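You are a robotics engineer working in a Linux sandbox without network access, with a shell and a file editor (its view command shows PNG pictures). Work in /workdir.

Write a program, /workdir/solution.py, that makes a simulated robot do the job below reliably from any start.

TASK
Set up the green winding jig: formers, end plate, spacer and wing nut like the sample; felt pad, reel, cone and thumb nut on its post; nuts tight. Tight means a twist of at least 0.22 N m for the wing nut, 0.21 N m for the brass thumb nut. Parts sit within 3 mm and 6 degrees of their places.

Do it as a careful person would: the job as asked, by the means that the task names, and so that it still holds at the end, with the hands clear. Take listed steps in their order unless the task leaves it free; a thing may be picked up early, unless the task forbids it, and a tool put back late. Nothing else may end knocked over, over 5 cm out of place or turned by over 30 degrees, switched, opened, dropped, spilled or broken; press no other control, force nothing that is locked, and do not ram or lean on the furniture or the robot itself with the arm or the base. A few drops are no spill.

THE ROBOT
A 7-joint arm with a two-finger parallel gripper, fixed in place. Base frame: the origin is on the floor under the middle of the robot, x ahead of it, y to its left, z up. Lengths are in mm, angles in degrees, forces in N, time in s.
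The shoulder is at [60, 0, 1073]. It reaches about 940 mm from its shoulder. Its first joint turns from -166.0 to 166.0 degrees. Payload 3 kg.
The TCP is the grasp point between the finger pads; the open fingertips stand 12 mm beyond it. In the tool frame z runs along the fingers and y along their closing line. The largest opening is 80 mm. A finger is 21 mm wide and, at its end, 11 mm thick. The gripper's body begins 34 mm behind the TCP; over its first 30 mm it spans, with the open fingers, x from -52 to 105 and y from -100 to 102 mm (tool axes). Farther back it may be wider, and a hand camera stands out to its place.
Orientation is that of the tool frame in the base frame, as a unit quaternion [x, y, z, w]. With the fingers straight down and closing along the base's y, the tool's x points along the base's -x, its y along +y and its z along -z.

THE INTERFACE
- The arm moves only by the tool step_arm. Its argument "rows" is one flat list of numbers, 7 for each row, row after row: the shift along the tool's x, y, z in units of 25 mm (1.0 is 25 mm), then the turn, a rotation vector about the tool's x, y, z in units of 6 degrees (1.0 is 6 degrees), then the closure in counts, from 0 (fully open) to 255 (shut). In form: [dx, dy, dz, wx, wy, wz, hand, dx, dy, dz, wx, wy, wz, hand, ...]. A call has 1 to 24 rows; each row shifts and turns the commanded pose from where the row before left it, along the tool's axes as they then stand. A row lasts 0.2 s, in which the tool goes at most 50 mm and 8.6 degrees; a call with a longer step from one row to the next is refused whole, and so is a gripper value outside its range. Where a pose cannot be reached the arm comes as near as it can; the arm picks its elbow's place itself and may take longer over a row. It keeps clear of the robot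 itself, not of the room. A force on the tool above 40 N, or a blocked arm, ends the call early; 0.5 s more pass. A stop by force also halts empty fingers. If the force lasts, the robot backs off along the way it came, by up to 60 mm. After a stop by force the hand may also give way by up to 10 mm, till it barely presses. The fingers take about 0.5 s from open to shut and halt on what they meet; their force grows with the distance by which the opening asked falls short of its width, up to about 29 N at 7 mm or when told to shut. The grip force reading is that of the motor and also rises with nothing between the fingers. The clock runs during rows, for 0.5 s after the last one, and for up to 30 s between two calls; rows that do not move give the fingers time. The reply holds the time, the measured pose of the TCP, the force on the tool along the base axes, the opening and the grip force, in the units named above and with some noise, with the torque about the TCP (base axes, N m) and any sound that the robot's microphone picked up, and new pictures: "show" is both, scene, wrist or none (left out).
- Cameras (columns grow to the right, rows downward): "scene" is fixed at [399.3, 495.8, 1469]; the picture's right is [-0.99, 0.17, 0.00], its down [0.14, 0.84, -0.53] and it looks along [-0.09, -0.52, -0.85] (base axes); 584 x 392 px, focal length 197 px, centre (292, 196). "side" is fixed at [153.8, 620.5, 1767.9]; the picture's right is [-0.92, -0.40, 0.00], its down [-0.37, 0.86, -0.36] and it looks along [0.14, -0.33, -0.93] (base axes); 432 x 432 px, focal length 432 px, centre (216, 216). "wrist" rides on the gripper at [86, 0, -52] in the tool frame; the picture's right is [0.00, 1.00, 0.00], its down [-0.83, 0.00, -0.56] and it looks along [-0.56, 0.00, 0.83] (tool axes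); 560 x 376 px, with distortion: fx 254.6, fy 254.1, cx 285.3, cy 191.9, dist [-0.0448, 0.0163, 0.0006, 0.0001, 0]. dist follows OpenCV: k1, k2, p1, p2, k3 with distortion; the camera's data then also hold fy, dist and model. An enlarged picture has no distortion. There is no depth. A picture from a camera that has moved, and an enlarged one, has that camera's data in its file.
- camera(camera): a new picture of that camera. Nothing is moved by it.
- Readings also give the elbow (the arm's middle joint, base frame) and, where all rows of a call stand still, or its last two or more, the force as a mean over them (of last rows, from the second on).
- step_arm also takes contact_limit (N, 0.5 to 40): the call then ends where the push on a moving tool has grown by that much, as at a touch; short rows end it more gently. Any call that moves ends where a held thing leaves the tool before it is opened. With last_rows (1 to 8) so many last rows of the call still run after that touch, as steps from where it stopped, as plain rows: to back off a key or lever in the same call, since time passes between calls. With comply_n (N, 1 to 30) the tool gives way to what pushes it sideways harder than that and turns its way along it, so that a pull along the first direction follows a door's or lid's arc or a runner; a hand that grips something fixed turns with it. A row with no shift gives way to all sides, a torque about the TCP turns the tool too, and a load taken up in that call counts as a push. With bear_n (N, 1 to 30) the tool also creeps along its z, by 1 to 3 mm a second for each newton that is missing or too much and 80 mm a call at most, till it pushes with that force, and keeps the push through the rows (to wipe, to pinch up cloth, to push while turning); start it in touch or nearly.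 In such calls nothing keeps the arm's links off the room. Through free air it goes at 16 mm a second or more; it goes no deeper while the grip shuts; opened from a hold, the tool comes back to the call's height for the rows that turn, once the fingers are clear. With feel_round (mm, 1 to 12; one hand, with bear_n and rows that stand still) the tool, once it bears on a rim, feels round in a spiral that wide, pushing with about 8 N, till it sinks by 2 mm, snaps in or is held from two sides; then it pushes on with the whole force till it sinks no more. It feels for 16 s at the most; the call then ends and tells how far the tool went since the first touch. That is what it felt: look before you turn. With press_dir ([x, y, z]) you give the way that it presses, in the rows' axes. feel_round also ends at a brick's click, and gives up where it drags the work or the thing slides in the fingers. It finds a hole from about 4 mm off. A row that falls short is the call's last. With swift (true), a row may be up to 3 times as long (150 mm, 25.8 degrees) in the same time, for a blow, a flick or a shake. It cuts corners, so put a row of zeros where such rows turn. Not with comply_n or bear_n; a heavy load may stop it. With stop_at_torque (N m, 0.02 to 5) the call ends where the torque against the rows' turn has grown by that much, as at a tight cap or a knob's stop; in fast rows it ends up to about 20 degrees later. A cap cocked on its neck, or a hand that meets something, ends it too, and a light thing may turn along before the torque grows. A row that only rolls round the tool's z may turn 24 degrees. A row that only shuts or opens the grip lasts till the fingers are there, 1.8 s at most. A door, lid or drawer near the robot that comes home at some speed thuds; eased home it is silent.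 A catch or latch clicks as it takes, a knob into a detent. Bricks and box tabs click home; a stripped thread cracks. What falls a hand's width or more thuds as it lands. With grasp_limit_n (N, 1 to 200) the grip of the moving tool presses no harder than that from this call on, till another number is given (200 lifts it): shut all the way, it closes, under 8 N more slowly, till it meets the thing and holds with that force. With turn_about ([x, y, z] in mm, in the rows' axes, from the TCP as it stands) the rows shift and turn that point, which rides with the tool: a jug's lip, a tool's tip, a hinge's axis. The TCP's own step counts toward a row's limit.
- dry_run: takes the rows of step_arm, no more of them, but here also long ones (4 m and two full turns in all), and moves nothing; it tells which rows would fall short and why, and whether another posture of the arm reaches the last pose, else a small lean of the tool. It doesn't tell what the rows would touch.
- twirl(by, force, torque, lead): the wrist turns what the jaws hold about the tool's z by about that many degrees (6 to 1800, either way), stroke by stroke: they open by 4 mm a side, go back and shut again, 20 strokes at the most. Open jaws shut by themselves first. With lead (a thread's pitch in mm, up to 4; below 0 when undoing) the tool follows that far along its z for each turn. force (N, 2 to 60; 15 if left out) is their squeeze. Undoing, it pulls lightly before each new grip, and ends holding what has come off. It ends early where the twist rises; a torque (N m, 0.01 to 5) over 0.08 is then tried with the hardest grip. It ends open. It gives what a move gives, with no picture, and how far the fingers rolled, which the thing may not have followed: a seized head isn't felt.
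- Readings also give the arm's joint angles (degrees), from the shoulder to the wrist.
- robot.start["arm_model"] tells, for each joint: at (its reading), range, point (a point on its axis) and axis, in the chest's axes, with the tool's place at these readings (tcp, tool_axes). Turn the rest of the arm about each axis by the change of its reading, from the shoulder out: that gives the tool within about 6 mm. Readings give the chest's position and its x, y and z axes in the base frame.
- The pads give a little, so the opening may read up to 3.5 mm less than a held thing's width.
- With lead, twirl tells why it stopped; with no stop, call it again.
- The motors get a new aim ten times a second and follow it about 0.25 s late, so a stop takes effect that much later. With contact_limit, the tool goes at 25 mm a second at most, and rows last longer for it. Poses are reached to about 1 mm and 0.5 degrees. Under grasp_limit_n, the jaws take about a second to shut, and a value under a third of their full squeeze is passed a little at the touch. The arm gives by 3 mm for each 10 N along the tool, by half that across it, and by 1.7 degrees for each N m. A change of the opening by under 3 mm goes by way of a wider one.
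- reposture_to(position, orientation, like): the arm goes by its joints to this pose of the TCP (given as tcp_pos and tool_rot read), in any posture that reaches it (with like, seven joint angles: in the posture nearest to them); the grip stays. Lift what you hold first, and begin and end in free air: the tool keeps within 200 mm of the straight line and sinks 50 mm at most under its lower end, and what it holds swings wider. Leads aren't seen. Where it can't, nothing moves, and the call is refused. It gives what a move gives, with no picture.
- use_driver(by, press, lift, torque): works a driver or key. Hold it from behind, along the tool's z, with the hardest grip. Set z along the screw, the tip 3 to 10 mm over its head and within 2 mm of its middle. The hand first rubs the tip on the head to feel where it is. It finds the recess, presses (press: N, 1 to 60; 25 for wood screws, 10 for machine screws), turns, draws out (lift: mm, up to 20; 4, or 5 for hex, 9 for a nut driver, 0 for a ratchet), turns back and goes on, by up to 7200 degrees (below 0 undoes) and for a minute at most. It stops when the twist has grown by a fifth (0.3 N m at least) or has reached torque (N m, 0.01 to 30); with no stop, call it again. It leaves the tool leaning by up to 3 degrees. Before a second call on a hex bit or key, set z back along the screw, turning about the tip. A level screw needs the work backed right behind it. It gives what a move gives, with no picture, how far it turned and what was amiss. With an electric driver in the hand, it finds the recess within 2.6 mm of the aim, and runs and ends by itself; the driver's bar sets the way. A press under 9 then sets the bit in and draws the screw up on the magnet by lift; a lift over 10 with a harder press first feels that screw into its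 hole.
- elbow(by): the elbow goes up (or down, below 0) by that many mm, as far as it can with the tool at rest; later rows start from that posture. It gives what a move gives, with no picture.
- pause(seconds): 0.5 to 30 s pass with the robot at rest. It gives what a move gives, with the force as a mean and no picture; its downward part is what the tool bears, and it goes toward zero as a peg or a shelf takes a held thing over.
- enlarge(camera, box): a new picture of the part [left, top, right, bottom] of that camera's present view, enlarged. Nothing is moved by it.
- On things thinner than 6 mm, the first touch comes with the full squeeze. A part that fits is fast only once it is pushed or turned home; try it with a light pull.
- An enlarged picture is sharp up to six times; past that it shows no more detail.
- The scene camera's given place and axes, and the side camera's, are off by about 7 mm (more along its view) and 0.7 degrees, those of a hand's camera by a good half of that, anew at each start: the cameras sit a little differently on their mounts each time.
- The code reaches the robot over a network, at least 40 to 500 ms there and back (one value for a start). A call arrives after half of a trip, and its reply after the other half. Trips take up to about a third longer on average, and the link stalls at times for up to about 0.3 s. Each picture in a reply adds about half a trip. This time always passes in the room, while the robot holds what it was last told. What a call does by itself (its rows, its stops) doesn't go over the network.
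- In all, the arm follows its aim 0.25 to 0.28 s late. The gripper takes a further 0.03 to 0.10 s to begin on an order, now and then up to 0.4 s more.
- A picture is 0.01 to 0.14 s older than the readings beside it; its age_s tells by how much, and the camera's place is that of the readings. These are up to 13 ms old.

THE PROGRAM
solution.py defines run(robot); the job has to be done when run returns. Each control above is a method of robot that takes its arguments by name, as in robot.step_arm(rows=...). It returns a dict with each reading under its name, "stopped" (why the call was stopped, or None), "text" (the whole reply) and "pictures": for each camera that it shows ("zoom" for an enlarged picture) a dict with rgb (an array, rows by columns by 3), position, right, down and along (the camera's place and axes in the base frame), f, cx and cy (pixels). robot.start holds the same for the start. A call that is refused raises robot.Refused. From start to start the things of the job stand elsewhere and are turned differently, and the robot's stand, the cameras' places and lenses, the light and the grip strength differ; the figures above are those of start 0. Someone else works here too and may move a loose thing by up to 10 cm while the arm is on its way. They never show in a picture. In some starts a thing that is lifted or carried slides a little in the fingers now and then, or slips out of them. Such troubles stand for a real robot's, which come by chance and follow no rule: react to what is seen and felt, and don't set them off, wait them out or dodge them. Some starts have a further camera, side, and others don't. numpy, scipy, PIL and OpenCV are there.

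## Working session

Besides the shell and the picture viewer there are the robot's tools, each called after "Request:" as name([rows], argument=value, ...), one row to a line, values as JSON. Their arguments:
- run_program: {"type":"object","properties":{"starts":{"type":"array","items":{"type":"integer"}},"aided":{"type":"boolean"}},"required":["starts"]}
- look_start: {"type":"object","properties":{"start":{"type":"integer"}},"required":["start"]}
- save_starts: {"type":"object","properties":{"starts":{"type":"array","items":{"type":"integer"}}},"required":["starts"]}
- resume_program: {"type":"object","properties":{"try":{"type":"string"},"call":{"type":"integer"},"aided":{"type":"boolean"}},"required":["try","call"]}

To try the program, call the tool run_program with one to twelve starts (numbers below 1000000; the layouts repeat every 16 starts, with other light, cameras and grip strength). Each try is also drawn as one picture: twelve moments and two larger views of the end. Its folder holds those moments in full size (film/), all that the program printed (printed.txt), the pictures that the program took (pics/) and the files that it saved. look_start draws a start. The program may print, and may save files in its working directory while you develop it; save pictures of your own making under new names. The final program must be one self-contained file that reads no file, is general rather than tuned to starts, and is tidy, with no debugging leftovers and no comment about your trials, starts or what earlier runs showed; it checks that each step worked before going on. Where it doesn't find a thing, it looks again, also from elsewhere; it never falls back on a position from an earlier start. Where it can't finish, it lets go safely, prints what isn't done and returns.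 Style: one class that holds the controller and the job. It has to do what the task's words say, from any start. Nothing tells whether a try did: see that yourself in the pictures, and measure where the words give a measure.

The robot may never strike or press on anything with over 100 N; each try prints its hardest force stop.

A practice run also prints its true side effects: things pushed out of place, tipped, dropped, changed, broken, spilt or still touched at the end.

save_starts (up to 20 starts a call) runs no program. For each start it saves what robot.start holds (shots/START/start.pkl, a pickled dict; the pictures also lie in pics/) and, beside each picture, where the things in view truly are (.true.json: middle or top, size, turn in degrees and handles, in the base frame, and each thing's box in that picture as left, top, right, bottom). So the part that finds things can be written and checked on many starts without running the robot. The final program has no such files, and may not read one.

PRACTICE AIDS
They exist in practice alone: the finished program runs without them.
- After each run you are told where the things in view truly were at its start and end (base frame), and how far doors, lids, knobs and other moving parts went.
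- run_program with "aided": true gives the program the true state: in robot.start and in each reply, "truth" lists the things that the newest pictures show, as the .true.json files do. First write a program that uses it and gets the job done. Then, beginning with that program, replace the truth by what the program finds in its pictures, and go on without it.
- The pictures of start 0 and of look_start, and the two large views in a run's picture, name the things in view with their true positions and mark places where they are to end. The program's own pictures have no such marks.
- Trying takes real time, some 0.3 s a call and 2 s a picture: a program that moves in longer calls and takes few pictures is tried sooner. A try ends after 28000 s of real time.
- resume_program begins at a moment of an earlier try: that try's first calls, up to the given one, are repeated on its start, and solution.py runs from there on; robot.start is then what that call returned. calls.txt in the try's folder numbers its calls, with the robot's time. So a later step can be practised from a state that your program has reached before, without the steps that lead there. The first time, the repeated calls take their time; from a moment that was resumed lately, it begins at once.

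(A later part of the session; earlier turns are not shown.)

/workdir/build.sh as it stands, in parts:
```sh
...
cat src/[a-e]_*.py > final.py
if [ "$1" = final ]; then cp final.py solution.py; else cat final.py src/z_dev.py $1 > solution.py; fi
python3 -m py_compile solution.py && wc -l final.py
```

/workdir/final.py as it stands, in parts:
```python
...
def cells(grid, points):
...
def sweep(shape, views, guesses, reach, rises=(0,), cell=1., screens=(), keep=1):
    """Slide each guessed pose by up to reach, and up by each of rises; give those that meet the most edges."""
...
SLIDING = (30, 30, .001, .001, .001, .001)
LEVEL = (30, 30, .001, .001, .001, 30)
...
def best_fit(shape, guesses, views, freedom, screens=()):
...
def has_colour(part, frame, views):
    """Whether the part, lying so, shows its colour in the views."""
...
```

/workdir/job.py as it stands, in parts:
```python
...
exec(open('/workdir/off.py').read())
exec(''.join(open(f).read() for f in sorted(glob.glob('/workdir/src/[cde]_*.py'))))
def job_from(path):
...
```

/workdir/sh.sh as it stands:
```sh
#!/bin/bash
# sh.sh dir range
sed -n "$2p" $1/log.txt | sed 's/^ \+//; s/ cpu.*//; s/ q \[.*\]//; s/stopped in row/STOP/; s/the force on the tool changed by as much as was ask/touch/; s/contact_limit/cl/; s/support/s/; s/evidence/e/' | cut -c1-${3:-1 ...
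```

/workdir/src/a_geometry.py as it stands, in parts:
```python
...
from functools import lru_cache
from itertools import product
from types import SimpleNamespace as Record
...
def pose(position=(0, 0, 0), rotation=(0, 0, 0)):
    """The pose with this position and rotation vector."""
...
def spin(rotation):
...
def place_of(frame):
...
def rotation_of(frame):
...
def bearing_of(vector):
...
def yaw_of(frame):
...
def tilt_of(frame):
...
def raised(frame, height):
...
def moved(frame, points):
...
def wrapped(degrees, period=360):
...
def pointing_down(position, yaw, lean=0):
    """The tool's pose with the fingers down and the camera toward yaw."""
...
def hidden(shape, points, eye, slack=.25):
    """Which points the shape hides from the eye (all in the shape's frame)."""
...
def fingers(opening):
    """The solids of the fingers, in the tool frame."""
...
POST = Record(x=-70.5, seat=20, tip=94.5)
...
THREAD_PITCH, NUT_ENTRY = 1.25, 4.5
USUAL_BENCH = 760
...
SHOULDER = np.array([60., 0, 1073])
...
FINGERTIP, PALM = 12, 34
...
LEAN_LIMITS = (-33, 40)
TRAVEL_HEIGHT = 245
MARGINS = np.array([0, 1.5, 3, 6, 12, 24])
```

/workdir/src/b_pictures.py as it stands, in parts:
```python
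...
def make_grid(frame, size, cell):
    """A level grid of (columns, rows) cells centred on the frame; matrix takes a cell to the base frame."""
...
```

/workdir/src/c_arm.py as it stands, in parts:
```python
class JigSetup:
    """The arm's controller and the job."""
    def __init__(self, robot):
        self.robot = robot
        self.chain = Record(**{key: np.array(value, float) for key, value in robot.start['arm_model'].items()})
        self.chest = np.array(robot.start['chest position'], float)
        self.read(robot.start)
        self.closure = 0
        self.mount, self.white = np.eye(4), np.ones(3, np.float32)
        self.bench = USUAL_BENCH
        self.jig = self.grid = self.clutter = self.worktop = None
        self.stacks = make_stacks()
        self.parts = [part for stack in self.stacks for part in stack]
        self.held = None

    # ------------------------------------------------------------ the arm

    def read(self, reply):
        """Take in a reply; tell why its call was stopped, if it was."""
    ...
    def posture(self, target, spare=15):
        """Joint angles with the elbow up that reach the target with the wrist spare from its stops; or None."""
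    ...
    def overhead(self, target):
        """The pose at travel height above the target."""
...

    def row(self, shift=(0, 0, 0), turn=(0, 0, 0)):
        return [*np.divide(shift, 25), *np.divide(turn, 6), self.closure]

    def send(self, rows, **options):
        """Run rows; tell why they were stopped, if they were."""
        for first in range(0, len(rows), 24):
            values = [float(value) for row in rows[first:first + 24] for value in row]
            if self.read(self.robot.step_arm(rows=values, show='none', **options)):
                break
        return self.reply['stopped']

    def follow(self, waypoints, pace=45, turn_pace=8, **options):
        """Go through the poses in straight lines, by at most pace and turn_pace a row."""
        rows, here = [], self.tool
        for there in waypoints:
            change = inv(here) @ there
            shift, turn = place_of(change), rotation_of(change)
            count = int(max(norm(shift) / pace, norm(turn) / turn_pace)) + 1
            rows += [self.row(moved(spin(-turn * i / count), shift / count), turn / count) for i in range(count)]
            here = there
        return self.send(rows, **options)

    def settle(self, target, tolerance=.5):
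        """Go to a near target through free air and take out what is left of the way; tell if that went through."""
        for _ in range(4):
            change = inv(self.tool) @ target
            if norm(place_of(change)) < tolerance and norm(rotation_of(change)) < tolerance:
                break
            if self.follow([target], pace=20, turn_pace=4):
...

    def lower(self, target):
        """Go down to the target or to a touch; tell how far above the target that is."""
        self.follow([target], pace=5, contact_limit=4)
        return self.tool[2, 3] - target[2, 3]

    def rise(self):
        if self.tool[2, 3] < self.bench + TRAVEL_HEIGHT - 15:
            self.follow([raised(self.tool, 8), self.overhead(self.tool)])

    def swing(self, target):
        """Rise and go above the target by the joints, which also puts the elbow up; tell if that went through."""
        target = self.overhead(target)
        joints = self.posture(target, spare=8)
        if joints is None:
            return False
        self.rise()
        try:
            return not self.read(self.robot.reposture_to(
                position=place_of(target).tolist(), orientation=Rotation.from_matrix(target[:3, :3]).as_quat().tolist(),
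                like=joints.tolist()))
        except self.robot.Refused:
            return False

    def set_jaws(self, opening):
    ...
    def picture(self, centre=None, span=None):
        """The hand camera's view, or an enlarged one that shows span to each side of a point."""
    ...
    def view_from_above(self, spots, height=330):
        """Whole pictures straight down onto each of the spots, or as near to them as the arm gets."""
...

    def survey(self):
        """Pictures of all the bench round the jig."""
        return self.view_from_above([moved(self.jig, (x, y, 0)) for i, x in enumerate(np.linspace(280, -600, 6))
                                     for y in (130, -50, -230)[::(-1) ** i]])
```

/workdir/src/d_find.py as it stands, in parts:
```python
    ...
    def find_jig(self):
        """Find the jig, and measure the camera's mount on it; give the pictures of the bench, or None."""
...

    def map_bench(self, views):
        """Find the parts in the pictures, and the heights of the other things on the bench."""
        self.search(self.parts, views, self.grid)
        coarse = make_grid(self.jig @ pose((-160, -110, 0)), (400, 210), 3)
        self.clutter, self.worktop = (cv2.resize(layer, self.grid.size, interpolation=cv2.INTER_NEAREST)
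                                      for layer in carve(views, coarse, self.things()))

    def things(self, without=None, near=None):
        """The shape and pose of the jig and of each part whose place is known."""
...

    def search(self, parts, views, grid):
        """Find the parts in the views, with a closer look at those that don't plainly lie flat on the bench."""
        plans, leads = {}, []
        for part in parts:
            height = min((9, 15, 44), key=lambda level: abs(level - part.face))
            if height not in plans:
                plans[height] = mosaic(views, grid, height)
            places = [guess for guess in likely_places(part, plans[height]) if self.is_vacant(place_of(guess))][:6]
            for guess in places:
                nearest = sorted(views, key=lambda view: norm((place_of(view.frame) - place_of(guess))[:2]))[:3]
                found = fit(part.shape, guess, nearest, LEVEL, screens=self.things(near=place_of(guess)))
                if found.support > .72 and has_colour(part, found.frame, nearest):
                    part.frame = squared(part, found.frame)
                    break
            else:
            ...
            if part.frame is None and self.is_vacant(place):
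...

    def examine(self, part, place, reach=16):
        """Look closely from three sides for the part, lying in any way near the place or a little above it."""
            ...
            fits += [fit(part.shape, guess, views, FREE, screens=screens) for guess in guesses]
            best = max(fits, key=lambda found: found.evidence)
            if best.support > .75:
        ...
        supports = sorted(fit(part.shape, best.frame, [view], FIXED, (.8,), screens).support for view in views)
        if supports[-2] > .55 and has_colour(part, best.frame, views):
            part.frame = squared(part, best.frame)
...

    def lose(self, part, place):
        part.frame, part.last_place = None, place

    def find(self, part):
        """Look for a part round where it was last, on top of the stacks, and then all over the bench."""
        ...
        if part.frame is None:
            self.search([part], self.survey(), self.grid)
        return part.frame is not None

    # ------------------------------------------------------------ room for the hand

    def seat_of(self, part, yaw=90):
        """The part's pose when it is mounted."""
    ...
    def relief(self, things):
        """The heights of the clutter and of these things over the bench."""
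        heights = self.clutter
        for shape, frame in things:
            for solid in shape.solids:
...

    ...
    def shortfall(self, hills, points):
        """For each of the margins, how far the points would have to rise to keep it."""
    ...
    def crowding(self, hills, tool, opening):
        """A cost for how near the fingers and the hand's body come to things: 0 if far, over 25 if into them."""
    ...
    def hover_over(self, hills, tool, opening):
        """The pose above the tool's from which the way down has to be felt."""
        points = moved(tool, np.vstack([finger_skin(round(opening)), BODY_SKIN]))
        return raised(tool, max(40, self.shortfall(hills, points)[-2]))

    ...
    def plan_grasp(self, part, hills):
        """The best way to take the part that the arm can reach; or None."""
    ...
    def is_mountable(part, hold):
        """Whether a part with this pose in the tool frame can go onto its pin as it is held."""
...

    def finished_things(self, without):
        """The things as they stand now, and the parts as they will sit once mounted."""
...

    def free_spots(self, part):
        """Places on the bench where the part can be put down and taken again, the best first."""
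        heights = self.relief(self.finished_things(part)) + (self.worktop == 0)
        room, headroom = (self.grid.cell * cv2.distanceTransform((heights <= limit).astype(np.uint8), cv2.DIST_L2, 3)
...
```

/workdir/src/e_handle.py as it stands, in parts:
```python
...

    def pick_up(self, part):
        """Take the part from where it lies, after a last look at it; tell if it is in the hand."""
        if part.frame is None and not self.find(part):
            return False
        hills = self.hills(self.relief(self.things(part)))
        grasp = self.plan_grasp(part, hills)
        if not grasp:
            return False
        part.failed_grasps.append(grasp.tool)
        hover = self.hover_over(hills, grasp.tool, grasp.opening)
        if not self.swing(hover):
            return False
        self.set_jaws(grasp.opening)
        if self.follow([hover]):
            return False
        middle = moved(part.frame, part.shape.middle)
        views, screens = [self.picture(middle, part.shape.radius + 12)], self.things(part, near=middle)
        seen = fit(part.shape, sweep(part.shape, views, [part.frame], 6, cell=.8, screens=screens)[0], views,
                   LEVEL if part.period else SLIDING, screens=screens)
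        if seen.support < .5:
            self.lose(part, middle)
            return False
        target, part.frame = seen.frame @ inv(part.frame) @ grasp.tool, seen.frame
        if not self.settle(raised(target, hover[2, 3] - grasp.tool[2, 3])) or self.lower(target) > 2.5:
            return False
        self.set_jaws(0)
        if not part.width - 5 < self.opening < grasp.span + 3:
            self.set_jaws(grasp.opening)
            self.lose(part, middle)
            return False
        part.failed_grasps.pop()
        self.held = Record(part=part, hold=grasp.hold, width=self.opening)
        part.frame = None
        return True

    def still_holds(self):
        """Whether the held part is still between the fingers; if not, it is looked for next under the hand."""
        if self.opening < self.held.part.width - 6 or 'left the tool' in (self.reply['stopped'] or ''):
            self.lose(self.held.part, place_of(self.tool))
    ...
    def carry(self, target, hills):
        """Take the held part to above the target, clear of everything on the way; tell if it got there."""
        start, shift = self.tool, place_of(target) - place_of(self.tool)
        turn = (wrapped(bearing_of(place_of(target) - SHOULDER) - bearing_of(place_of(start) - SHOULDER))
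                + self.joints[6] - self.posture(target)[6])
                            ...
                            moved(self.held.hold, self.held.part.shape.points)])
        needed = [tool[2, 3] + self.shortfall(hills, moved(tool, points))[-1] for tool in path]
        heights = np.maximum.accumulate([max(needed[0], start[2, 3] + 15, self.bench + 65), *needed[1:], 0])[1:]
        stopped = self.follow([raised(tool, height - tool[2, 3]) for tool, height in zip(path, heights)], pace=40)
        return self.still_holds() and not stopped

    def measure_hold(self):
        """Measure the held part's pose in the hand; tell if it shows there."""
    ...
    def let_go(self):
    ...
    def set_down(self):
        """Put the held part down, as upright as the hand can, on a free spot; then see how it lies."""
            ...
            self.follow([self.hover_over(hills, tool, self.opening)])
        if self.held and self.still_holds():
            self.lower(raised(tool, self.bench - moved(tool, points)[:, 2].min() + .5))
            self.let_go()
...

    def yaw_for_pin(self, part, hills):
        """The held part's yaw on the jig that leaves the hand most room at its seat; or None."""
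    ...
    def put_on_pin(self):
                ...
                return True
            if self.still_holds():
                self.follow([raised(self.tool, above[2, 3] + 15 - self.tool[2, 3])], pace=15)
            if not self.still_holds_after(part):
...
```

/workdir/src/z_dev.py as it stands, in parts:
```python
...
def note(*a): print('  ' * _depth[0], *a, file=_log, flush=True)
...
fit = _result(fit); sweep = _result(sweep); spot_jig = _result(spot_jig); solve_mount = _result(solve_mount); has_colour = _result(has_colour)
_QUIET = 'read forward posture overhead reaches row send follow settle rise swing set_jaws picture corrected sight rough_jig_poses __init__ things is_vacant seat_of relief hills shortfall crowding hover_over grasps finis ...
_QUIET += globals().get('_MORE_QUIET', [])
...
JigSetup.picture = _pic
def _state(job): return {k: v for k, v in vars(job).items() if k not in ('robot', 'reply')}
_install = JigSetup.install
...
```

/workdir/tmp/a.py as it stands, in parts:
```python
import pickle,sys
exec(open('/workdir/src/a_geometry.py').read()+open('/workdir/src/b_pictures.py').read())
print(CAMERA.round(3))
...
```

```bash
cd /workdir && cp -r src src_v1 && python3 - <<'EOF'
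import re
def sub(path, old, new, count=1):
    s=open(path).read()
    assert s.count(old)>=1, (path, old[:60])
    open(path,'w').write(s.replace(old,new,count))
def between(path, a, b, new):
    s=open(path).read(); i=s.index(a); j=s.index(b,i) if b else len(s)
    open(path,'w').write(s[:i]+new+s[j:])
c='src/c_arm.py'
sub(c,"""        self.read(robot.start)
        self.closure = 0
""","""        self.read(robot.start)
        self.aim, self.closure = self.tool, 0
""")
between(c,"    def row(self","    def lower(self",'''    def row(self, shift=(0, 0, 0), turn=(0, 0, 0)):
        return np.array([*np.divide(shift, 25), *np.divide(turn, 6), self.closure])

    def send(self, rows, **options):
        """Run rows and keep track of the commanded pose; tell why they were stopped, if they were."""
        for first in range(0, len(rows), 24):
            batch = rows[first:first + 24]
            if self.read(self.robot.step_arm(rows=np.ravel(batch).tolist(), show='none', **options)):
                self.aim = self.tool
                break
            for row in batch:
                self.aim = self.aim @ pose(25 * row[:3], 6 * row[3:6])
        if 'bear_n' in options:
            self.aim = raised(self.aim, self.tool[2, 3] - self.aim[2, 3])
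        return self.reply['stopped']

    def follow(self, waypoints, pace=45, **options):
        """Go through the poses in straight lines, by at most pace a row; tell why that was stopped, if it was."""
        rows, here = [], self.aim
        for there in waypoints:
            change = inv(here) @ there
            shift, turn = place_of(change), rotation_of(change)
            count = int(max(norm(shift) / pace, norm(turn) / 8)) + 1
            rows += [self.row(moved(spin(-turn * i / count), shift / count), turn / count) for i in range(count)]
            here = there
        return self.send(rows, **options)

''')
sub(c,"self.follow([raised(self.tool, 8), self.overhead(self.tool)])","self.follow([raised(self.aim, 8), self.overhead(self.aim)])")
sub(c,"""            return not self.read(self.robot.reposture_to(
                position=place_of(target).tolist(), orientation=Rotation.from_matrix(target[:3, :3]).as_quat().tolist(),
                like=joints.tolist()))
        except self.robot.Refused:
            return False
""","""            stopped = self.read(self.robot.reposture_to(
                position=place_of(target).tolist(), orientation=Rotation.from_matrix(target[:3, :3]).as_quat().tolist(),
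                like=joints.tolist()))
        except self.robot.Refused:
            return False
        self.aim = self.tool if stopped else target
        return not stopped
""")
between(c,"    def survey(self)",None,'''    def survey(self):
        """Pictures of all the bench round the jig, each time from somewhat other places."""
        self.surveys += 1
        shift = moved(spin(137 * self.surveys * Z), 60 * X) * (self.surveys > 1)
        return self.view_from_above([moved(self.jig, shift + (x, y, 0)) for i, x in enumerate(np.linspace(280, -600, 6))
                                     for y in (130, -50, -230)[::(-1) ** i]])

''')
sub(c,"        self.bench = USUAL_BENCH\n","        self.bench, self.surveys = USUAL_BENCH, 0\n")

d='src/d_find.py'
between(d,"    def map_bench(self","        coarse =",'''    def map_bench(self, views):
        """Find the missing parts in pictures of the whole bench, and the heights of the other things on it."""
        self.search([part for part in self.parts if part.frame is None], views, self.grid)
''')
sub(d,"    def search(self, parts",'''    def is_possible(self, part, frame):
        """Whether the part could lie so without reaching into the known things."""
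        points, inside = moved(frame, part.shape.points), False
        for shape, other in self.things(part, near=place_of(frame)):
            own = moved(inv(other), points)
            inside |= hidden(shape, own, own, slack=1.5)
        return np.mean(inside) < .15

    def search(self, parts''')
sub(d,"if found.support > .72 and has_colour(part, found.frame, nearest):","if found.support > .72 and self.is_possible(part, found.frame) and has_colour(part, found.frame, nearest):")
sub(d,"best = max(fits, key=lambda found: found.evidence)","best = max(fits, key=lambda found: (self.is_possible(part, found.frame), found.evidence))")
sub(d,"if supports[-2] > .55 and has_colour(part, best.frame, views):","if supports[-2] > .55 and self.is_possible(part, best.frame) and has_colour(part, best.frame, views):")
sub(d,"    def lose(self, part, place):",'''    def look_again(self, part, guesses, rises=(0,), reach=6):
        """Fit the part near one of the guessed poses to a close picture from where the hand is; with that picture."""
        middle = moved(guesses[0], part.shape.middle)
        views = [self.picture(middle + np.median(rises) * Z, part.shape.radius + 12 + np.ptp(rises) / 3)]
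        screens = self.things(part, near=middle)
        guesses = sweep(part.shape, views, guesses, reach, rises, cell=.8, screens=screens, keep=2)
        return best_fit(part.shape, guesses, views, LEVEL if part.period else SLIDING, screens), views[0]

    def look_at_pin(self, part):
        """Draw the open hand up from the part on its pin, and measure how high the part is from the slanting view."""
        seat = self.seat_of(part)
        self.follow([raised(self.aim, HOVER)], pace=15)
        yaws = range(0, 180, 10) if part.stroke and part.period else [90]
        seen, view = self.look_again(part, [self.seat_of(part, yaw) for yaw in yaws], np.arange(-2, 15.), reach=3)
        eye = place_of(view.frame)
        ray = moved(seen.frame, part.shape.middle) - eye
        part.frame = pose(ray * ((place_of(seat) - eye)[:2] @ ray[:2] / (ray[:2] @ ray[:2]) - 1)) @ seen.frame
        if seen.support < .5 or self.height_on_pin(part) is None:
            self.lose(part, place_of(seat))

    def height_on_pin(self, part):
        """How far above its seat the part is; None if it isn't on its pin."""
        *aside, height = moved(inv(self.seat_of(part)), moved(part.frame, part.grip * Z)) - part.grip * Z
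        return height if norm(aside) < 4 and tilt_of(part.frame) < 10 and height > -6 else None

    def lose(self, part, place):''')
sub(d,"            self.search([part], self.survey(), self.grid)\n","            self.map_bench(self.survey())\n")
sub(d,"max(40, self.shortfall","max(HOVER, self.shortfall")
between(d,"    def finished_things(self","    def free_spots",'''    def with_mounted(self, parts, without):
        """The things as they stand now, and these parts as they will sit once mounted."""
        return self.things(without) + [(part.shape, self.seat_of(part)) for part in parts]

''')
sub(d,"self.finished_things(part)","self.with_mounted(self.parts, part)")
sub('src/a_geometry.py',"TRAVEL_HEIGHT = 245","TRAVEL_HEIGHT, HOVER = 245, 46")

e='src/e_handle.py'
between(e,"    def pick_up(self","    def still_holds(self",'''    def pick_up(self, part):
        """Take the part from where it lies, after a last look at it; tell if it is in the hand."""
        hills = self.hills(self.relief(self.things(part)))
        grasp = self.plan_grasp(part, hills)
        if not grasp:
            return False
        part.failed_grasps.append(grasp.tool)
        if not self.approach(self.hover_over(hills, grasp.tool, grasp.opening), grasp.opening):
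            return False
        seen, _ = self.look_again(part, [part.frame])
        if seen.support < .5:
            self.lose(part, place_of(part.frame))
            return False
        target, part.frame = seen.frame @ inv(part.frame) @ grasp.tool, seen.frame
        if self.follow([raised(target, self.aim[2, 3] - target[2, 3])]) or self.lower(target) > 2.5:
            return False
        self.set_jaws(0)
        self.lose(part, place_of(part.frame))
        if not part.width - 5 < self.opening < grasp.span + 3:
            self.set_jaws(grasp.opening)
            return False
        part.failed_grasps.pop()
        self.held = Record(part=part, hold=grasp.hold, width=self.opening)
        return True

    def approach(self, hover, opening):
        """Come down from above to the pose, with the jaws this wide; tell if that went through."""
        if not self.swing(hover):
            return False
        self.set_jaws(opening)
        return not self.follow([hover])

''')
sub(e,'''        if self.opening < self.held.part.width - 6 or 'left the tool' in (self.reply['stopped'] or ''):''','''        if self.held and (self.opening < self.held.part.width - 6 or 'left the tool' in str(self.reply['stopped'])):''')
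sub(e,"        start, shift = self.tool, place_of(target) - place_of(self.tool)\n","        start, shift = self.aim, place_of(target) - place_of(self.aim)\n")
between(e,"        needed = [tool[2, 3]","        return self.still_holds() and not stopped",'''        needed = np.array([max(tool[2, 3] + self.shortfall(hills, moved(tool, points))[-1], self.bench + 75)
                           for tool in path])
        heights = np.minimum(np.maximum.accumulate(needed), np.maximum.accumulate(needed[::-1])[::-1])
        heights = ndimage.maximum_filter(heights, 3)
        stopped = self.follow([raised(tool, height - tool[2, 3]) for tool, height in zip(path, heights)], pace=40)
''')
sub(e,"        if self.held and self.still_holds():\n","        if self.still_holds():\n")
between(e,"    def yaw_for_pin(self",None,'''    def yaw_for_pin(self, part):
        """The held part's yaw on the jig that leaves the hand most room as it goes down the pin; or None."""
        if part.stroke:
            return self.wrist_room(part)[0] - yaw_of(self.jig) - yaw_of(inv(self.held.hold))
        heights = self.relief(self.things())
        axis = np.round(cells(self.grid, place_of(self.seat_of(part)))).astype(int).tolist()
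        hills = self.hills(cv2.circle(heights, axis, int(45 / self.grid.cell), 0, cv2.FILLED))
        options = []
        for yaw in (90, 270) if part.period else range(0, 360, 10):
            tool = self.deepest(part, yaw)
            joints = self.posture(tool)
            if joints is not None:
                detour = abs(joints[6] - self.joints[6]) / 300
                options.append((self.crowding(hills, tool, self.opening + 14) + detour, yaw))
        return min(options)[1] if options else None

    def deepest(self, part, yaw):
        """The tool's pose with the held part on its seat or in the thread's start, or the palm just over the pin."""
        tool = self.seat_of(part, yaw) @ inv(self.held.hold)
        if part.stroke:
            return raised(tool, part.pin.tip - NUT_ENTRY - part.seat)
        return raised(tool, max(0, self.bench + part.pin.tip - PALM + 2 - tool[2, 3]))

    def put_on_pin(self):
        """Carry the held part to its pin and slide it down, or start it on the thread; tell if it is on."""
        part = self.held.part
        yaw = self.yaw_for_pin(part)
        if yaw is None:
            return False
        above = raised(self.seat_of(part, yaw), part.pin.tip + 5 - part.seat)
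        if not self.carry(above @ inv(self.held.hold), self.hills(self.relief(self.things()))):
            return False
        for _ in range(3):
            if not (self.still_holds() and self.measure_hold() and self.is_mountable(part, self.held.hold)):
                break
            start = above @ inv(self.held.hold)
            if not self.follow([start], pace=10) and self.slide_on(part, self.deepest(part, yaw)):
                return True
            if self.still_holds():
                self.follow([raised(self.aim, start[2, 3] + 15 - self.aim[2, 3])], pace=15)
        return False

    def slide_on(self, part, target):
        """Go down the pin to the target, feeling for the way where the part catches; tell if it got there."""
        push, width, tolerance = (6, 2, 1.5) if part.stroke else (8, 3, 3.5)
        left, before = self.lower(target), np.inf
        while self.still_holds() and tolerance < left < before - 1:
            self.send([self.row()] * 4, bear_n=push, feel_round=width)
            left, before = self.tool[2, 3] - target[2, 3], left
        if self.held and left <= tolerance and part.stroke:
            self.roll(self.wrist_room(part)[1], bear_n=3)
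        return self.held is not None and left <= tolerance

    def install(self, part):
        """Get the part to its seat, each time going on from how it is seen to lie; tell if it sits there."""
        for _ in range(14):
            if part.frame is None and not self.find(part):
                break
            height = self.height_on_pin(part)
            if height is not None and height < (3 if part.stroke else 5.5):
                part.mounted = True
                break
            if height is not None and part.stroke and height < part.pin.tip - part.seat:
                self.run_down(part, height)
            elif self.pick_up(part):
                if self.is_mountable(part, self.held.hold) and self.put_on_pin():
                    self.let_go()
                    self.look_at_pin(part)
                elif self.still_holds():
                    self.set_down()
        return part.mounted

    # ------------------------------------------------------------ the nuts

    def wrist_room(self, nut):
        """The tool's first yaw and the length for strokes that keep off the spindle and the wrist's stops."""
        low, high = self.chain.range[6]
        outward = bearing_of(place_of(self.seat_of(nut)) - SHOULDER) + 180 - (low + high) / 2
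        middle = wrapped(outward - yaw_of(self.jig) - 180) if nut.pin is POST else -40
        first, last = np.clip([middle - nut.stroke / 2, middle + nut.stroke / 2], *np.array([low - high, high - low]) / 2.25)
        return outward - first, last - first

    def roll(self, degrees, lead=0, **options):
        """Turn the hand about its own axis, above 0 to tighten, while it goes down by lead."""
        count = int(abs(degrees) / 23) + 1
        return self.send([self.row(lead / count * Z, degrees / count * Z)] * count, **options)

    def grip_nut(self, nut):
        """Take hold of the nut on its pin, square to any wings; tell if it is between the fingers."""
        yaw, _ = self.wrist_room(nut)
        yaw -= (yaw - yaw_of(nut.frame)) % nut.period if nut.period else 0
        height = max(self.height_on_pin(nut), 0) + nut.tip_height + FINGERTIP
        grip = pointing_down(place_of(self.seat_of(nut)) + height * Z, yaw)
        if not self.approach(raised(grip, 30), 2 * nut.shape.radius) or self.lower(grip) > 2.5:
            return False
        self.set_jaws(0)
        return abs(self.opening - nut.width) < 5

    def grip_again(self, nut):
        """Open the jaws, turn back to the start of a stroke and shut them."""
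        self.set_jaws(2 * nut.shape.radius + 8)
        self.roll(-self.turned(nut))
        self.set_jaws(0)

    def turned(self, nut):
        """How far the hand has come in its stroke."""
        return (self.wrist_room(nut)[0] - yaw_of(self.aim) + 45) % 360 - 45

    def turn_on(self, nut, way):
        """Screw the gripped nut on by this many mm, stroke by stroke; tell if it met its seat before that."""
        _, stroke = self.wrist_room(nut)
        lowest = self.seat_of(nut)[2, 3] + nut.tip_height + FINGERTIP
        left = 360 * way / THREAD_PITCH
        while left > 0:
            if self.turned(nut) > stroke - 10:
                self.grip_again(nut)
            degrees = min(stroke - self.turned(nut), left)
            if self.roll(degrees, np.clip(self.aim[2, 3] - lowest, 0, THREAD_PITCH * degrees / 360), stop_at_torque=.15):
                return True
            left -= degrees
        return False

    def leave_nut(self, nut):
        self.set_jaws(2 * nut.shape.radius)
        self.look_at_pin(nut)

    def run_down(self, nut, height):
        """Screw the nut from this height down to just above its seat."""
        if self.grip_nut(nut):
            self.turn_on(nut, height - 1.3)
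        self.leave_nut(nut)

    def twist_tight(self, nut):
        """Turn the seated nut on by small steps till it is well past tight or the pads slip; give its twist."""
        if not nut.period:
            self.grip_again(nut)
        twists = []
        while len(twists) < 18 and max(twists, default=0) < 1.7 * nut.twist:
            self.send([self.row(turn=5 * Z)] + [self.row()] * 3)
            twists.append(self.reply['torque'][2])
        return np.mean(sorted(twists)[-3:]) if len(twists) > 3 else twists[-1]

    def tighten(self, nut):
        """Screw the nut home and twist it; tell if it was felt to be tight and is seen on its seat."""
        for _ in range(3):
            if not self.install(nut):
                break
            tight = self.grip_nut(nut) and self.turn_on(nut, 5) and self.twist_tight(nut) > 1.1 * nut.twist
            self.leave_nut(nut)
            nut.mounted = False
            if tight and self.install(nut):
                return True
        return False

    # ------------------------------------------------------------ the job

    def is_in_the_way(self, part):
        """Whether the part leans or lies on something, or will be hemmed in by the time that it is needed."""
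        if tilt_of(part.frame) > 1 or part.frame[2, 3] > self.bench + 3:
            return True
        now, later = (self.plan_grasp(part, self.hills(self.relief(self.with_mounted(parts, part))))
                      for parts in ([], self.parts[:self.parts.index(part)]))
        return now and (not later or later.cost > now.cost + 3)

    def clear_the_way(self):
        """Move the parts that are in the way to free spots, the highest first."""
        known = [part for part in self.parts[1:] if part.frame is not None]
        for part in sorted(known, key=lambda part: -moved(part.frame, part.shape.middle)[2]):
            for _ in range(4):
                if (part.frame is None and not self.find(part)) or not self.is_in_the_way(part):
                    break
                if self.pick_up(part):
                    self.set_down()

    def work(self):
        """Do the job as far as it goes, and strike what is done off the list."""
        views = self.find_jig()
        if views:
            self.map_bench(views)
            self.clear_the_way()
            for stack in self.stacks:
                for part in takewhile(self.install, stack):
                    self.to_do.remove(f'mounting the {part.name}')
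            for *_, nut in self.stacks:
                if nut.mounted and self.tighten(nut):
                    self.to_do.remove(f'tightening the {nut.name}')

    def run(self):
        try:
            self.work()
        except self.robot.Refused as refusal:
            print('The robot refused a move:', refusal)
            if self.held:
                self.set_down()
        self.set_jaws(80)
        self.rise()
        print('Not done: ' + '; '.join(self.to_do) if self.to_do else 'The jig is set up and both nuts are tight.')


def run(robot):
    JigSetup(robot).run()
''')
sub(c,"        self.held = None\n","""        self.held = None
        self.to_do = ([f'mounting the {part.name}' for part in self.parts]
                      + [f'tightening the {stack[-1].name}' for stack in self.stacks])
""")
sub('src/a_geometry.py',"from itertools import product","from itertools import product, takewhile")
sub(d,"        heights = self.clutter\n","        heights = self.clutter.copy()\n")
z='src/z_dev.py'
sub(z,"finished_things deepest still_holds still_holds_after roll clear_turns let_go","with_mounted deepest still_holds roll let_go is_possible wrist_room turned lose grip_again approach")
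sub(z,"def _state(job)","""_send = JigSetup.send; _swing = JigSetup.swing
def _err(self): note('  err', (place_of(self.tool) - place_of(self.aim)).round(1).tolist(), rotation_of(self.tool @ inv(self.aim)).round(1).tolist())
def _send2(self, *a, **k):
    r = _send(self, *a, **k)
    if r: note('  STOPTEXT', r)
    else: _err(self)
    return r
def _swing2(self, *a, **k):
    r = _swing(self, *a, **k)
    if r: _err(self)
    return r
JigSetup.send = _send2; JigSetup.swing = _swing2
def _state(job)""")
EOF
./build.sh; ./sh.sh runs/024_start5 1352,1666 150 | grep -A22 'examine spacer \[267' | grep -v repo | head -60
```

```text
1330 final.py
```

```bash
cd /workdir && ./sh.sh runs/024_start5 1237,1420 130 | grep -v 'repo\|view_round\|^#' | awk '/^= fit/ {match($0,/s=[0-9.]+/); if (substr($0,RSTART+2,RLENGTH-2)<0.6) next} {print}' | head -70
```

```text
> is_seated spacer 4 
= sweep  [<267.4 426.6 888.1 y-135.0 t0.0>]
= fit [view138 view139] {frame=<267.8 426.4 877.0 y-135.0 t0.0> s=0.89 e=59.19}
< is_seated False
> lose spacer [267.4, 426.6, 882.1] 
< lose None
> pick_up spacer 
> find spacer 
> view_from_above [[357.4, 426.6, 760.1] [267.4, 516.6, 760.1] [177.4, 426.6, 760.1] [267.4, 336.6, 760.1]] 
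< view_from_above [view140 view141 view142 view143]
> search [spacer] [view140 view141 view142 view143] {matrix=<87.4 246.6 760.1 y0.0 t0.0> size=[240 240] cell=1.50} 
= fit [view142 view141 view143] {frame=<201.9 428.8 760.1 y-0.8 t0.0> s=0.60 e=29.91}
= fit [view141 view142 view140] {frame=<265.0 491.9 760.1 y-4.5 t0.0> s=0.63 e=34.98}
> examine spacer [201.4, 428.1, 760.1] 
= sweep  [<202.3 429.0 756.1 y0.0 t0.0>]
= sweep  [<205.4 425.9 756.5 y120.0 t18.0> <206.6 429.0 756.5 y180.0 t18.0> <200.2 432.0 758.5 y-60.0 t18.0> <210.0 425.7 759.6 y1
< examine False
> examine spacer [265.9, 492.6, 760.1] 
= sweep  [<265.9 492.6 756.1 y0.0 t0.0>]
= sweep  [<269.3 492.6 758.5 y180.0 t18.0> <268.1 495.6 758.5 y-120.0 t18.0> <263.8 495.6 758.5 y-60.0 t18.0> <272.7 488.4 761.6 y
< examine False
> examine spacer [445.9, 369.6, 760.1] 
= sweep  [<457.6 367.8 756.1 y0.0 t0.0>]
= sweep  [<458.2 372.6 756.5 y-60.0 t18.0> <457.0 365.1 764.5 y0.0 t18.0> <461.6 373.5 758.5 y-120.0 t18.0> <454.5 368.3 767.6 y-3
= fit [view150] {frame=<458.8 373.9 755.7 y-45.3 t36.3> s=0.74 e=16.62}
< examine False
> examine spacer [403.9, 354.6, 760.1] 
= sweep  [<403.0 354.6 756.1 y0.0 t0.0>]
= sweep  [<407.3 354.6 758.5 y180.0 t18.0> <400.9 358.5 758.5 y-60.0 t18.0> <406.1 358.5 756.5 y-120.0 t18.0> <406.1 350.6 756.5 y
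= fit [view153 view154 view155] {frame=<406.2 351.4 755.8 y116.5 t17.2> s=0.63 e=17.52}
= fit [view153 view154 view155] {frame=<400.0 350.3 762.0 y-41.9 t88.1> s=0.69 e=22.41}
= fit [view153 view154 view155] {frame=<411.2 361.7 758.7 y-38.5 t91.8> s=0.65 e=20.79}
= fit [view153] {frame=<400.0 350.3 762.0 y-41.9 t88.1> s=0.60 e=9.24}
= fit [view154] {frame=<400.0 350.3 762.0 y-41.9 t88.1> s=0.82 e=50.24}
= has_colour  True
< examine True
< search None
< find True
> plan_grasp spacer array 
< plan_grasp {tool=<408.1 357.2 783.7 y-122.6 t42.3> hold=<0.1 -2.4 16.3 y-158.2 t131.9> span=26.96 opening=40.96 cost=14.48}
= sweep  [<394.4 350.3 771.1 y44.7 t88.1>]
> lose spacer [405.7, 355.9, 771.3] 
< lose None
< pick_up False
> find spacer 
> view_from_above [[495.7, 355.9, 760.1] [405.7, 445.9, 760.1] [315.7, 355.9, 760.1] [405.7, 265.9, 760.1]] 
< view_from_above [view157 view158 view159 view160]
> search [spacer] [view157 view158 view159 view160] {matrix=<225.7 175.9 760.1 y0.0 t0.0> size=[240 240] cell=1.50} 
> examine spacer [579.7, 384.4, 760.1] 
= sweep  [<582.4 383.5 756.1 y0.0 t0.0>]
= sweep  [<586.5 370.0 761.6 y0.0 t72.0> <582.7 386.6 758.5 y-120.0 t18.0> <577.9 378.4 763.6 y18.9 t72.0> <576.9 379.0 759.4 y45.
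< examine False
> examine spacer [339.7, 289.9, 760.1] 
= sweep  [<339.7 290.8 756.1 y0.0 t0.0>]
= sweep  [<341.8 287.8 758.5 y120.0 t18.0> <337.6 286.9 758.5 y60.0 t18.0> <334.5 290.8 758.5 y0.0 t18.0> <344.0 290.8 758.5 y180.
= fit [view166] {frame=<343.1 291.0 758.6 y-178.7 t14.2> s=0.61 e=33.14}
< examine False
> examine spacer [404.2, 354.4, 760.1] 
= sweep  [<403.3 354.4 758.1 y0.0 t0.0>]
= sweep  [<407.6 354.4 760.5 y180.0 t18.0> <401.2 358.4 758.5 y-60.0 t18.0> <405.4 359.3 756.5 y-120.0 t18.0> <405.4 350.5 758.5 y
```

```bash
cd /workdir && cat > ed.py <<'EOF'
def sub(path, old, new, count=1):
    path='/workdir/src/'+path if '/' not in path else path
    s=open(path).read()
    assert s.count(old)>=1, (path, old[:60])
    open(path,'w').write(s.replace(old,new,count))
def between(path, a, b, new):
    path='/workdir/src/'+path if '/' not in path else path
    s=open(path).read(); i=s.index(a); j=s.index(b,i) if b else len(s)
    open(path,'w').write(s[:i]+new+s[j:])
A,B,C,D,E,Z='a_geometry.py b_pictures.py c_arm.py d_find.py e_handle.py z_dev.py'.split()
EOF
python3 - <<'EOF'
from ed import *
between(D,"    def find(self, part):","    # ------------------------------------------------------------ room",'''    def examine_stacks(self, part, stacks):
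        """Look for the part on top of the stacks, and hanging higher on their pins."""
        for stack, height in product(stacks, (0, 32)):
            vacant = next((other for other in stack if not other.mounted), None)
            if part.frame is None and vacant and vacant.seat + height < vacant.pin.tip + 10:
                self.examine(part, place_of(self.seat_of(vacant)) + height * Z, reach=34)

    def find(self, part):
        """Look for a part round where it was last, then all over the bench and on the stacks."""
        if part.last_place is not None:
            spot = np.append(part.last_place[:2], self.bench)
            self.examine_stacks(part, [stack for stack in self.stacks
                                       if norm((place_of(self.seat_of(stack[0])) - spot)[:2]) < 50])
            spots = [spot + moved(spin(turn * Z), 90 * X) for turn in range(0, 360, 90)]
            views = part.frame is None and self.view_from_above(spots)
            if views:
                self.search([part], views, make_grid(pose(spot), (240, 240), 1.5))
        for _ in range(2):
            if part.frame is None:
                self.map_bench(self.survey())
                self.examine_stacks(part, self.stacks)
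        return part.frame is not None

''')
sub(D,'''        """Whether the part could lie so without reaching into the known things."""
        points, inside = moved(frame, part.shape.points), False
''','''        """Whether the part could lie so without reaching into the bench or the known things."""
        points = moved(frame, part.shape.points)
        inside = points[:, 2] < self.bench - 2.5
''')
EOF
./build.sh; free -m | head -2
```

```text
1338 final.py
               total        used        free      shared  buff/cache   available
Mem:            3987         283        3796          13          62        3703
```

Request:
run_program(starts=[0,2,4,9,10,14,15])

```text
start 0: the program ran to its end; ended at 958 s after 533 calls; force stops 0; side effects: none; picture: runs/025_start0/film.png
truly, at the start (base frame, mm): largest former middle [484.0, 265.0, 767.0], turned -32.0 degrees; large former middle [326.0, 416.0, 767.0], turned 106.0 degrees; small former middle [557.0, 146.0, 767.0], turned -103.0 degrees; smallest former middle [395.0, 324.0, 767.0], turned -39.0 degrees; end plate middle [372.0, 531.0, 765.0], turned -139.0 degrees; aluminium spacer middle [472.0, 511.0, 768.0], turned -56.0 degrees; red felt pad middle [550.0, 366.0, 764.0], turned -57.0 degrees; copper reel middle [602.0, 320.0, 782.0], turned -45.0 degrees; black cone middle [243.0, 615.0, 770.0], turned -157.0 degrees; wing nut middle [447.0, 445.0, 768.0], turned 58.0 degrees; brass thumb nut middle [230.0, 446.0, 773.0], turned 8.0 degrees
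truly, at the end (base frame, mm): largest former middle [161.0, 602.0, 819.0], turned -45.0 degrees; large former middle [161.0, 603.0, 834.0], turned 135.0 degrees; small former middle [161.0, 602.0, 849.0], turned -45.0 degrees; smallest former middle [161.0, 602.0, 864.0], turned -45.0 degrees; end plate middle [161.0, 602.0, 877.0], turned -45.0 degrees; aluminium spacer middle [161.0, 602.0, 890.0], turned -29.0 degrees; red felt pad middle [246.0, 518.0, 784.0], turned -35.0 degrees; copper reel middle [245.0, 517.0, 810.0], turned 26.0 degrees; black cone middle [246.0, 518.0, 834.0], turned -179.0 degrees; wing nut middle [161.0, 602.0, 906.0], turned -18.0 degrees; brass thumb nut middle [246.0, 518.0, 849.0], turned -171.0 degrees; cone holder middle [85.0, 679.0, 768.0], turned 45.0 degrees; plastic tub middle [502.0, 700.0, 803.0], turned 135.0 degrees; parts tray middle [318.0, 813.0, 772.0], turned 135.0 degrees; sample former set middle [53.0, 781.0, 823.0], turned -45.0 degrees
The jig is set up and both nuts are tight.

start 2: the program ran to its end; ended at 1089 s after 569 calls; force stops 0; side effects: none; picture: runs/025_start2/film.png
truly, at the start (base frame, mm): largest former middle [701.0, -307.0, 767.0], turned -93.0 degrees; large former middle [825.0, -70.0, 767.0], turned -59.0 degrees; small former middle [692.0, -468.0, 767.0], turned 180.0 degrees; smallest former middle [689.0, -166.0, 767.0], turned 83.0 degrees; end plate middle [807.0, 101.0, 765.0], turned -162.0 degrees; aluminium spacer middle [697.0, -98.0, 768.0], turned 125.0 degrees; red felt pad middle [773.0, -495.0, 764.0], turned -141.0 degrees; copper reel middle [792.0, -415.0, 782.0], turned -82.0 degrees; black cone middle [844.0, 62.0, 773.0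], turned 53.0 degrees; wing nut middle [799.0, -221.0, 768.0], turned 49.0 degrees; brass thumb nut middle [768.0, 186.0, 767.0], turned -114.0 degrees
truly, at the end (base frame, mm): largest former middle [690.0, 112.0, 819.0], turned -90.0 degrees; large former middle [690.0, 112.0, 834.0], turned -90.0 degrees; small former middle [690.0, 112.0, 849.0], turned -91.0 degrees; smallest former middle [690.0, 112.0, 864.0], turned 90.0 degrees; end plate middle [690.0, 112.0, 877.0], turned -90.0 degrees; aluminium spacer middle [690.0, 112.0, 890.0], turned 146.0 degrees; red felt pad middle [690.0, -8.0, 784.0], turned 60.0 degrees; copper reel middle [691.0, -8.0, 810.0], turned 97.0 degrees; black cone middle [690.0, -8.0, 834.0], turned 87.0 degrees; wing nut middle [690.0, 112.0, 906.0], turned 103.0 degrees; brass thumb nut middle [690.0, -8.0, 849.0], turned 144.0 degrees; cone holder middle [690.0, 220.0, 768.0], turned 0.0 degrees; plastic tub middle [1000.0, -60.0, 803.0], turned 90.0 degrees; parts tray middle [950.0, 150.0, 772.0], turned 90.0 degrees; sample former set middle [740.0, 315.0, 823.0], turned -90.0 degrees
The jig is set up and both nuts are tight.

start 4: the program ran to its end; ended at 987 s after 557 calls; force stops 0; side effects: none; picture: runs/025_start4/film.png
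truly, at the start (base frame, mm): largest former middle [301.0, 535.0, 767.0], turned 57.0 degrees; large former middle [200.0, 454.0, 767.0], turned -116.0 degrees; small former middle [366.0, 240.0, 767.0], turned -55.0 degrees; smallest former middle [287.0, 330.0, 767.0], turned -54.0 degrees; end plate middle [394.0, 429.0, 765.0], turned -46.0 degrees; aluminium spacer middle [122.0, 390.0, 768.0], turned 160.0 degrees; red felt pad middle [486.0, 261.0, 764.0], turned 5.0 degrees; copper reel middle [455.0, 152.0, 782.0], turned 114.0 degrees; black cone middle [43.0, 686.0, 768.0], turned 64.0 degrees; wing nut middle [215.0, 609.0, 768.0], turned 125.0 degrees; brass thumb nut middle [149.0, 479.0, 775.0], turned -114.0 degrees; oil can middle [562.0, 364.0, 853.0], turned 155.0 degrees
truly, at the end (base frame, mm): largest former middle [20.0, 602.0, 819.0], turned 134.0 degrees; large former middle [20.0, 602.0, 834.0], turned -45.0 degrees; small former middle [20.0, 602.0, 849.0], turned -45.0 degrees; smallest former middle [20.0, 603.0, 864.0], turned -45.0 degrees; end plate middle [20.0, 602.0, 877.0], turned -45.0 degrees; aluminium spacer middle [20.0, 602.0, 890.0], turned 162.0 degrees; red felt pad middle [105.0, 518.0, 784.0], turned 77.0 degrees; copper reel middle [105.0, 517.0, 810.0], turned -97.0 degrees; black cone middle [105.0, 517.0, 834.0], turned 57.0 degrees; wing nut middle [20.0, 602.0, 906.0], turned 169.0 degrees; brass thumb nut middle [105.0, 518.0, 849.0], turned -7.0 degrees; cone holder middle [-57.0, 679.0, 768.0], turned 45.0 degrees; plastic tub middle [361.0, 700.0, 803.0], turned 135.0 degrees; parts tray middle [177.0, 813.0, 772.0], turned 135.0 degrees; sample former set middle [-88.0, 781.0, 823.0], turned -45.0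 degrees
Not done: tightening the thumb nut

start 9: the program ran to its end; ended at 1044 s after 571 calls; force stops 0; side effects: none; picture: runs/025_start9/film.png
truly, at the start (base frame, mm): largest former middle [745.0, 142.0, 767.0], turned -45.0 degrees; large former middle [567.0, 245.0, 767.0], turned -123.0 degrees; small former middle [828.0, 40.0, 767.0], turned -5.0 degrees; smallest former middle [694.0, 289.0, 767.0], turned -59.0 degrees; end plate middle [587.0, 499.0, 765.0], turned -137.0 degrees; aluminium spacer middle [519.0, 541.0, 768.0], turned -152.0 degrees; red felt pad middle [837.0, 286.0, 764.0], turned 97.0 degrees; copper reel middle [629.0, 373.0, 782.0], turned 145.0 degrees; black cone middle [469.0, 594.0, 768.0], turned 177.0 degrees; wing nut middle [874.0, 145.0, 768.0], turned 172.0 degrees; brass thumb nut middle [415.0, 396.0, 770.0], turned -114.0 degrees; cone holder middle [368.0, 537.0, 768.0], turned 45.0 degrees
truly, at the end (base frame, mm): largest former middle [444.0, 461.0, 819.0], turned -46.0 degrees; large former middle [444.0, 461.0, 834.0], turned -45.0 degrees; small former middle [444.0, 461.0, 849.0], turned -45.0 degrees; smallest former middle [444.0, 461.0, 864.0], turned -45.0 degrees; end plate middle [444.0, 461.0, 877.0], turned 135.0 degrees; aluminium spacer middle [444.0, 461.0, 890.0], turned -121.0 degrees; red felt pad middle [529.0, 376.0, 784.0], turned 142.0 degrees; copper reel middle [528.0, 376.0, 810.0], turned -67.0 degrees; black cone middle [529.0, 376.0, 834.0], turned 145.0 degrees; wing nut middle [444.0, 461.0, 906.0], turned -48.0 degrees; brass thumb nut middle [529.0, 376.0, 849.0], turned -117.0 degrees; cone holder middle [368.0, 537.0, 768.0], turned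 45.0 degrees; plastic tub middle [785.0, 559.0, 803.0], turned 135.0 degrees; parts tray middle [601.0, 672.0, 772.0], turned 135.0 degrees; sample former set middle [336.0, 640.0, 823.0], turned -45.0 degrees
The jig is set up and both nuts are tight.

start 10: the program ran to its end; ended at 744 s after 449 calls; force stops 0; side effects: none; picture: runs/025_start10/film.png
truly, at the start (base frame, mm): largest former middle [615.0, 286.0, 767.0], turned -44.0 degrees; large former middle [515.0, 374.0, 767.0], turned 119.0 degrees; small former middle [737.0, 136.0, 767.0], turned 4.0 degrees; smallest former middle [595.0, 486.0, 767.0], turned -47.0 degrees; end plate middle [541.0, 561.0, 765.0], turned 142.0 degrees; aluminium spacer middle [474.0, 598.0, 768.0], turned -136.0 degrees; red felt pad middle [689.0, 361.0, 764.0], turned -73.0 degrees; copper reel middle [826.0, 226.0, 782.0], turned 138.0 degrees; black cone middle [327.0, 704.0, 768.0], turned -135.0 degrees; wing nut middle [634.0, 208.0, 768.0], turned 27.0 degrees; brass thumb nut middle [473.0, 630.0, 767.0], turned -24.0 degrees
truly, at the end (base frame, mm): largest former middle [338.0, 567.0, 819.0], turned -45.0 degrees; large former middle [338.0, 567.0, 834.0], turned 135.0 degrees; small former middle [338.0, 567.0, 849.0], turned 135.0 degrees; smallest former middle [338.0, 567.0, 864.0], turned -45.0 degrees; end plate middle [338.0, 567.0, 877.0], turned 135.0 degrees; aluminium spacer middle [338.0, 568.0, 890.0], turned -124.0 degrees; red felt pad middle [423.0, 482.0, 784.0], turned 79.0 degrees; copper reel middle [423.0, 482.0, 810.0], turned -153.0 degrees; black cone middle [423.0, 482.0, 834.0], turned 161.0 degrees; wing nut middle [338.0, 567.0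, 906.0], turned -43.0 degrees; brass thumb nut middle [423.0, 482.0, 849.0], turned 99.0 degrees; cone holder middle [262.0, 643.0, 768.0], turned 45.0 degrees; plastic tub middle [679.0, 665.0, 803.0], turned 135.0 degrees; parts tray middle [495.0, 778.0, 772.0], turned 135.0 degrees; sample former set middle [230.0, 746.0, 823.0], turned -45.0 degrees
The jig is set up and both nuts are tight.

start 14: the program ran to its end; ended at 880 s after 550 calls; force stops 0; side effects: none; picture: runs/025_start14/film.png
truly, at the start (base frame, mm): largest former middle [239.0, -636.0, 767.0], turned -134.0 degrees; large former middle [418.0, -483.0, 767.0], turned 103.0 degrees; small former middle [154.0, -716.0, 767.0], turned -89.0 degrees; smallest former middle [355.0, -575.0, 767.0], turned -132.0 degrees; end plate middle [626.0, -440.0, 765.0], turned 68.0 degrees; aluminium spacer middle [268.0, -553.0, 768.0], turned -53.0 degrees; red felt pad middle [530.0, -518.0, 764.0], turned 5.0 degrees; copper reel middle [299.0, -762.0, 782.0], turned -134.0 degrees; black cone middle [468.0, -328.0, 768.0], turned -38.0 degrees; wing nut middle [459.0, -596.0, 768.0], turned 88.0 degrees; brass thumb nut middle [650.0, -437.0, 777.0], turned -128.0 degrees
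truly, at the end (base frame, mm): largest former middle [567.0, -338.0, 819.0], turned -135.0 degrees; large former middle [567.0, -338.0, 834.0], turned 45.0 degrees; small former middle [567.0, -338.0, 849.0], turned 45.0 degrees; smallest former middle [567.0, -338.0, 864.0], turned -135.0 degrees; end plate middle [567.0, -338.0, 877.0], turned 45.0 degrees; aluminium spacer middle [567.0, -339.0, 890.0], turned 2.0 degrees; red felt pad middle [483.0, -423.0, 784.0], turned -34.0 degrees; copper reel middle [482.0, -423.0, 810.0], turned 61.0 degrees; black cone middle [482.0, -423.0, 834.0], turned 141.0 degrees; wing nut middle [567.0, -338.0, 906.0], turned -150.0 degrees; brass thumb nut middle [482.0, -423.0, 849.0], turned 167.0 degrees; cone holder middle [643.0, -262.0, 768.0], turned -45.0 degrees; plastic tub middle [665.0, -679.0, 803.0], turned 45.0 degrees; parts tray middle [778.0, -495.0, 772.0], turned 45.0 degrees; sample former set middle [746.0, -230.0, 823.0], turned -135.0 degrees
Not done: tightening the thumb nut

start 15: the program ran to its end; ended at 921 s after 542 calls; force stops 0; side effects: none; picture: runs/025_start15/film.png
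truly, at the start (base frame, mm): largest former middle [620.0, -293.0, 767.0], turned -96.0 degrees; large former middle [569.0, -76.0, 767.0], turned -17.0 degrees; small former middle [782.0, -142.0, 767.0], turned -133.0 degrees; smallest former middle [632.0, -198.0, 767.0], turned -91.0 degrees; end plate middle [787.0, -25.0, 765.0], turned -61.0 degrees; aluminium spacer middle [726.0, 152.0, 768.0], turned 101.0 degrees; red felt pad middle [588.0, -430.0, 764.0], turned 3.0 degrees; copper reel middle [727.0, -360.0, 782.0], turned -91.0 degrees; black cone middle [588.0, 151.0, 780.0], turned 6.0 degrees; wing nut middle [725.0, -461.0, 768.0], turned -159.0 degrees; brass thumb nut middle [681.0, 230.0, 772.0], turned 126.0 degrees
truly, at the end (base frame, mm): largest former middle [640.0, 162.0, 819.0], turned -91.0 degrees; large former middle [640.0, 162.0, 834.0], turned 90.0 degrees; small former middle [640.0, 162.0, 849.0], turned -90.0 degrees; smallest former middle [640.0, 162.0, 864.0], turned -90.0 degrees; end plate middle [640.0, 162.0, 877.0], turned -90.0 degrees; aluminium spacer middle [640.0, 161.0, 890.0], turned 114.0 degrees; red felt pad middle [640.0, 41.0, 784.0], turned 23.0 degrees; copper reel middle [639.0, 42.0, 810.0], turned -21.0 degrees; black cone middle [640.0, 42.0, 834.0], turned -85.0 degrees; wing nut middle [640.0, 162.0, 906.0], turned 87.0 degrees; brass thumb nut middle [640.0, 42.0, 849.0], turned 26.0 degrees; cone holder middle [640.0, 270.0, 768.0], turned 0.0 degrees; plastic tub middle [950.0, -10.0, 803.0], turned 90.0 degrees; parts tray middle [900.0, 200.0, 772.0], turned 90.0 degrees; sample former set middle [690.0, 365.0, 823.0], turned -90.0 degrees
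The jig is set up and both nuts are tight.
```

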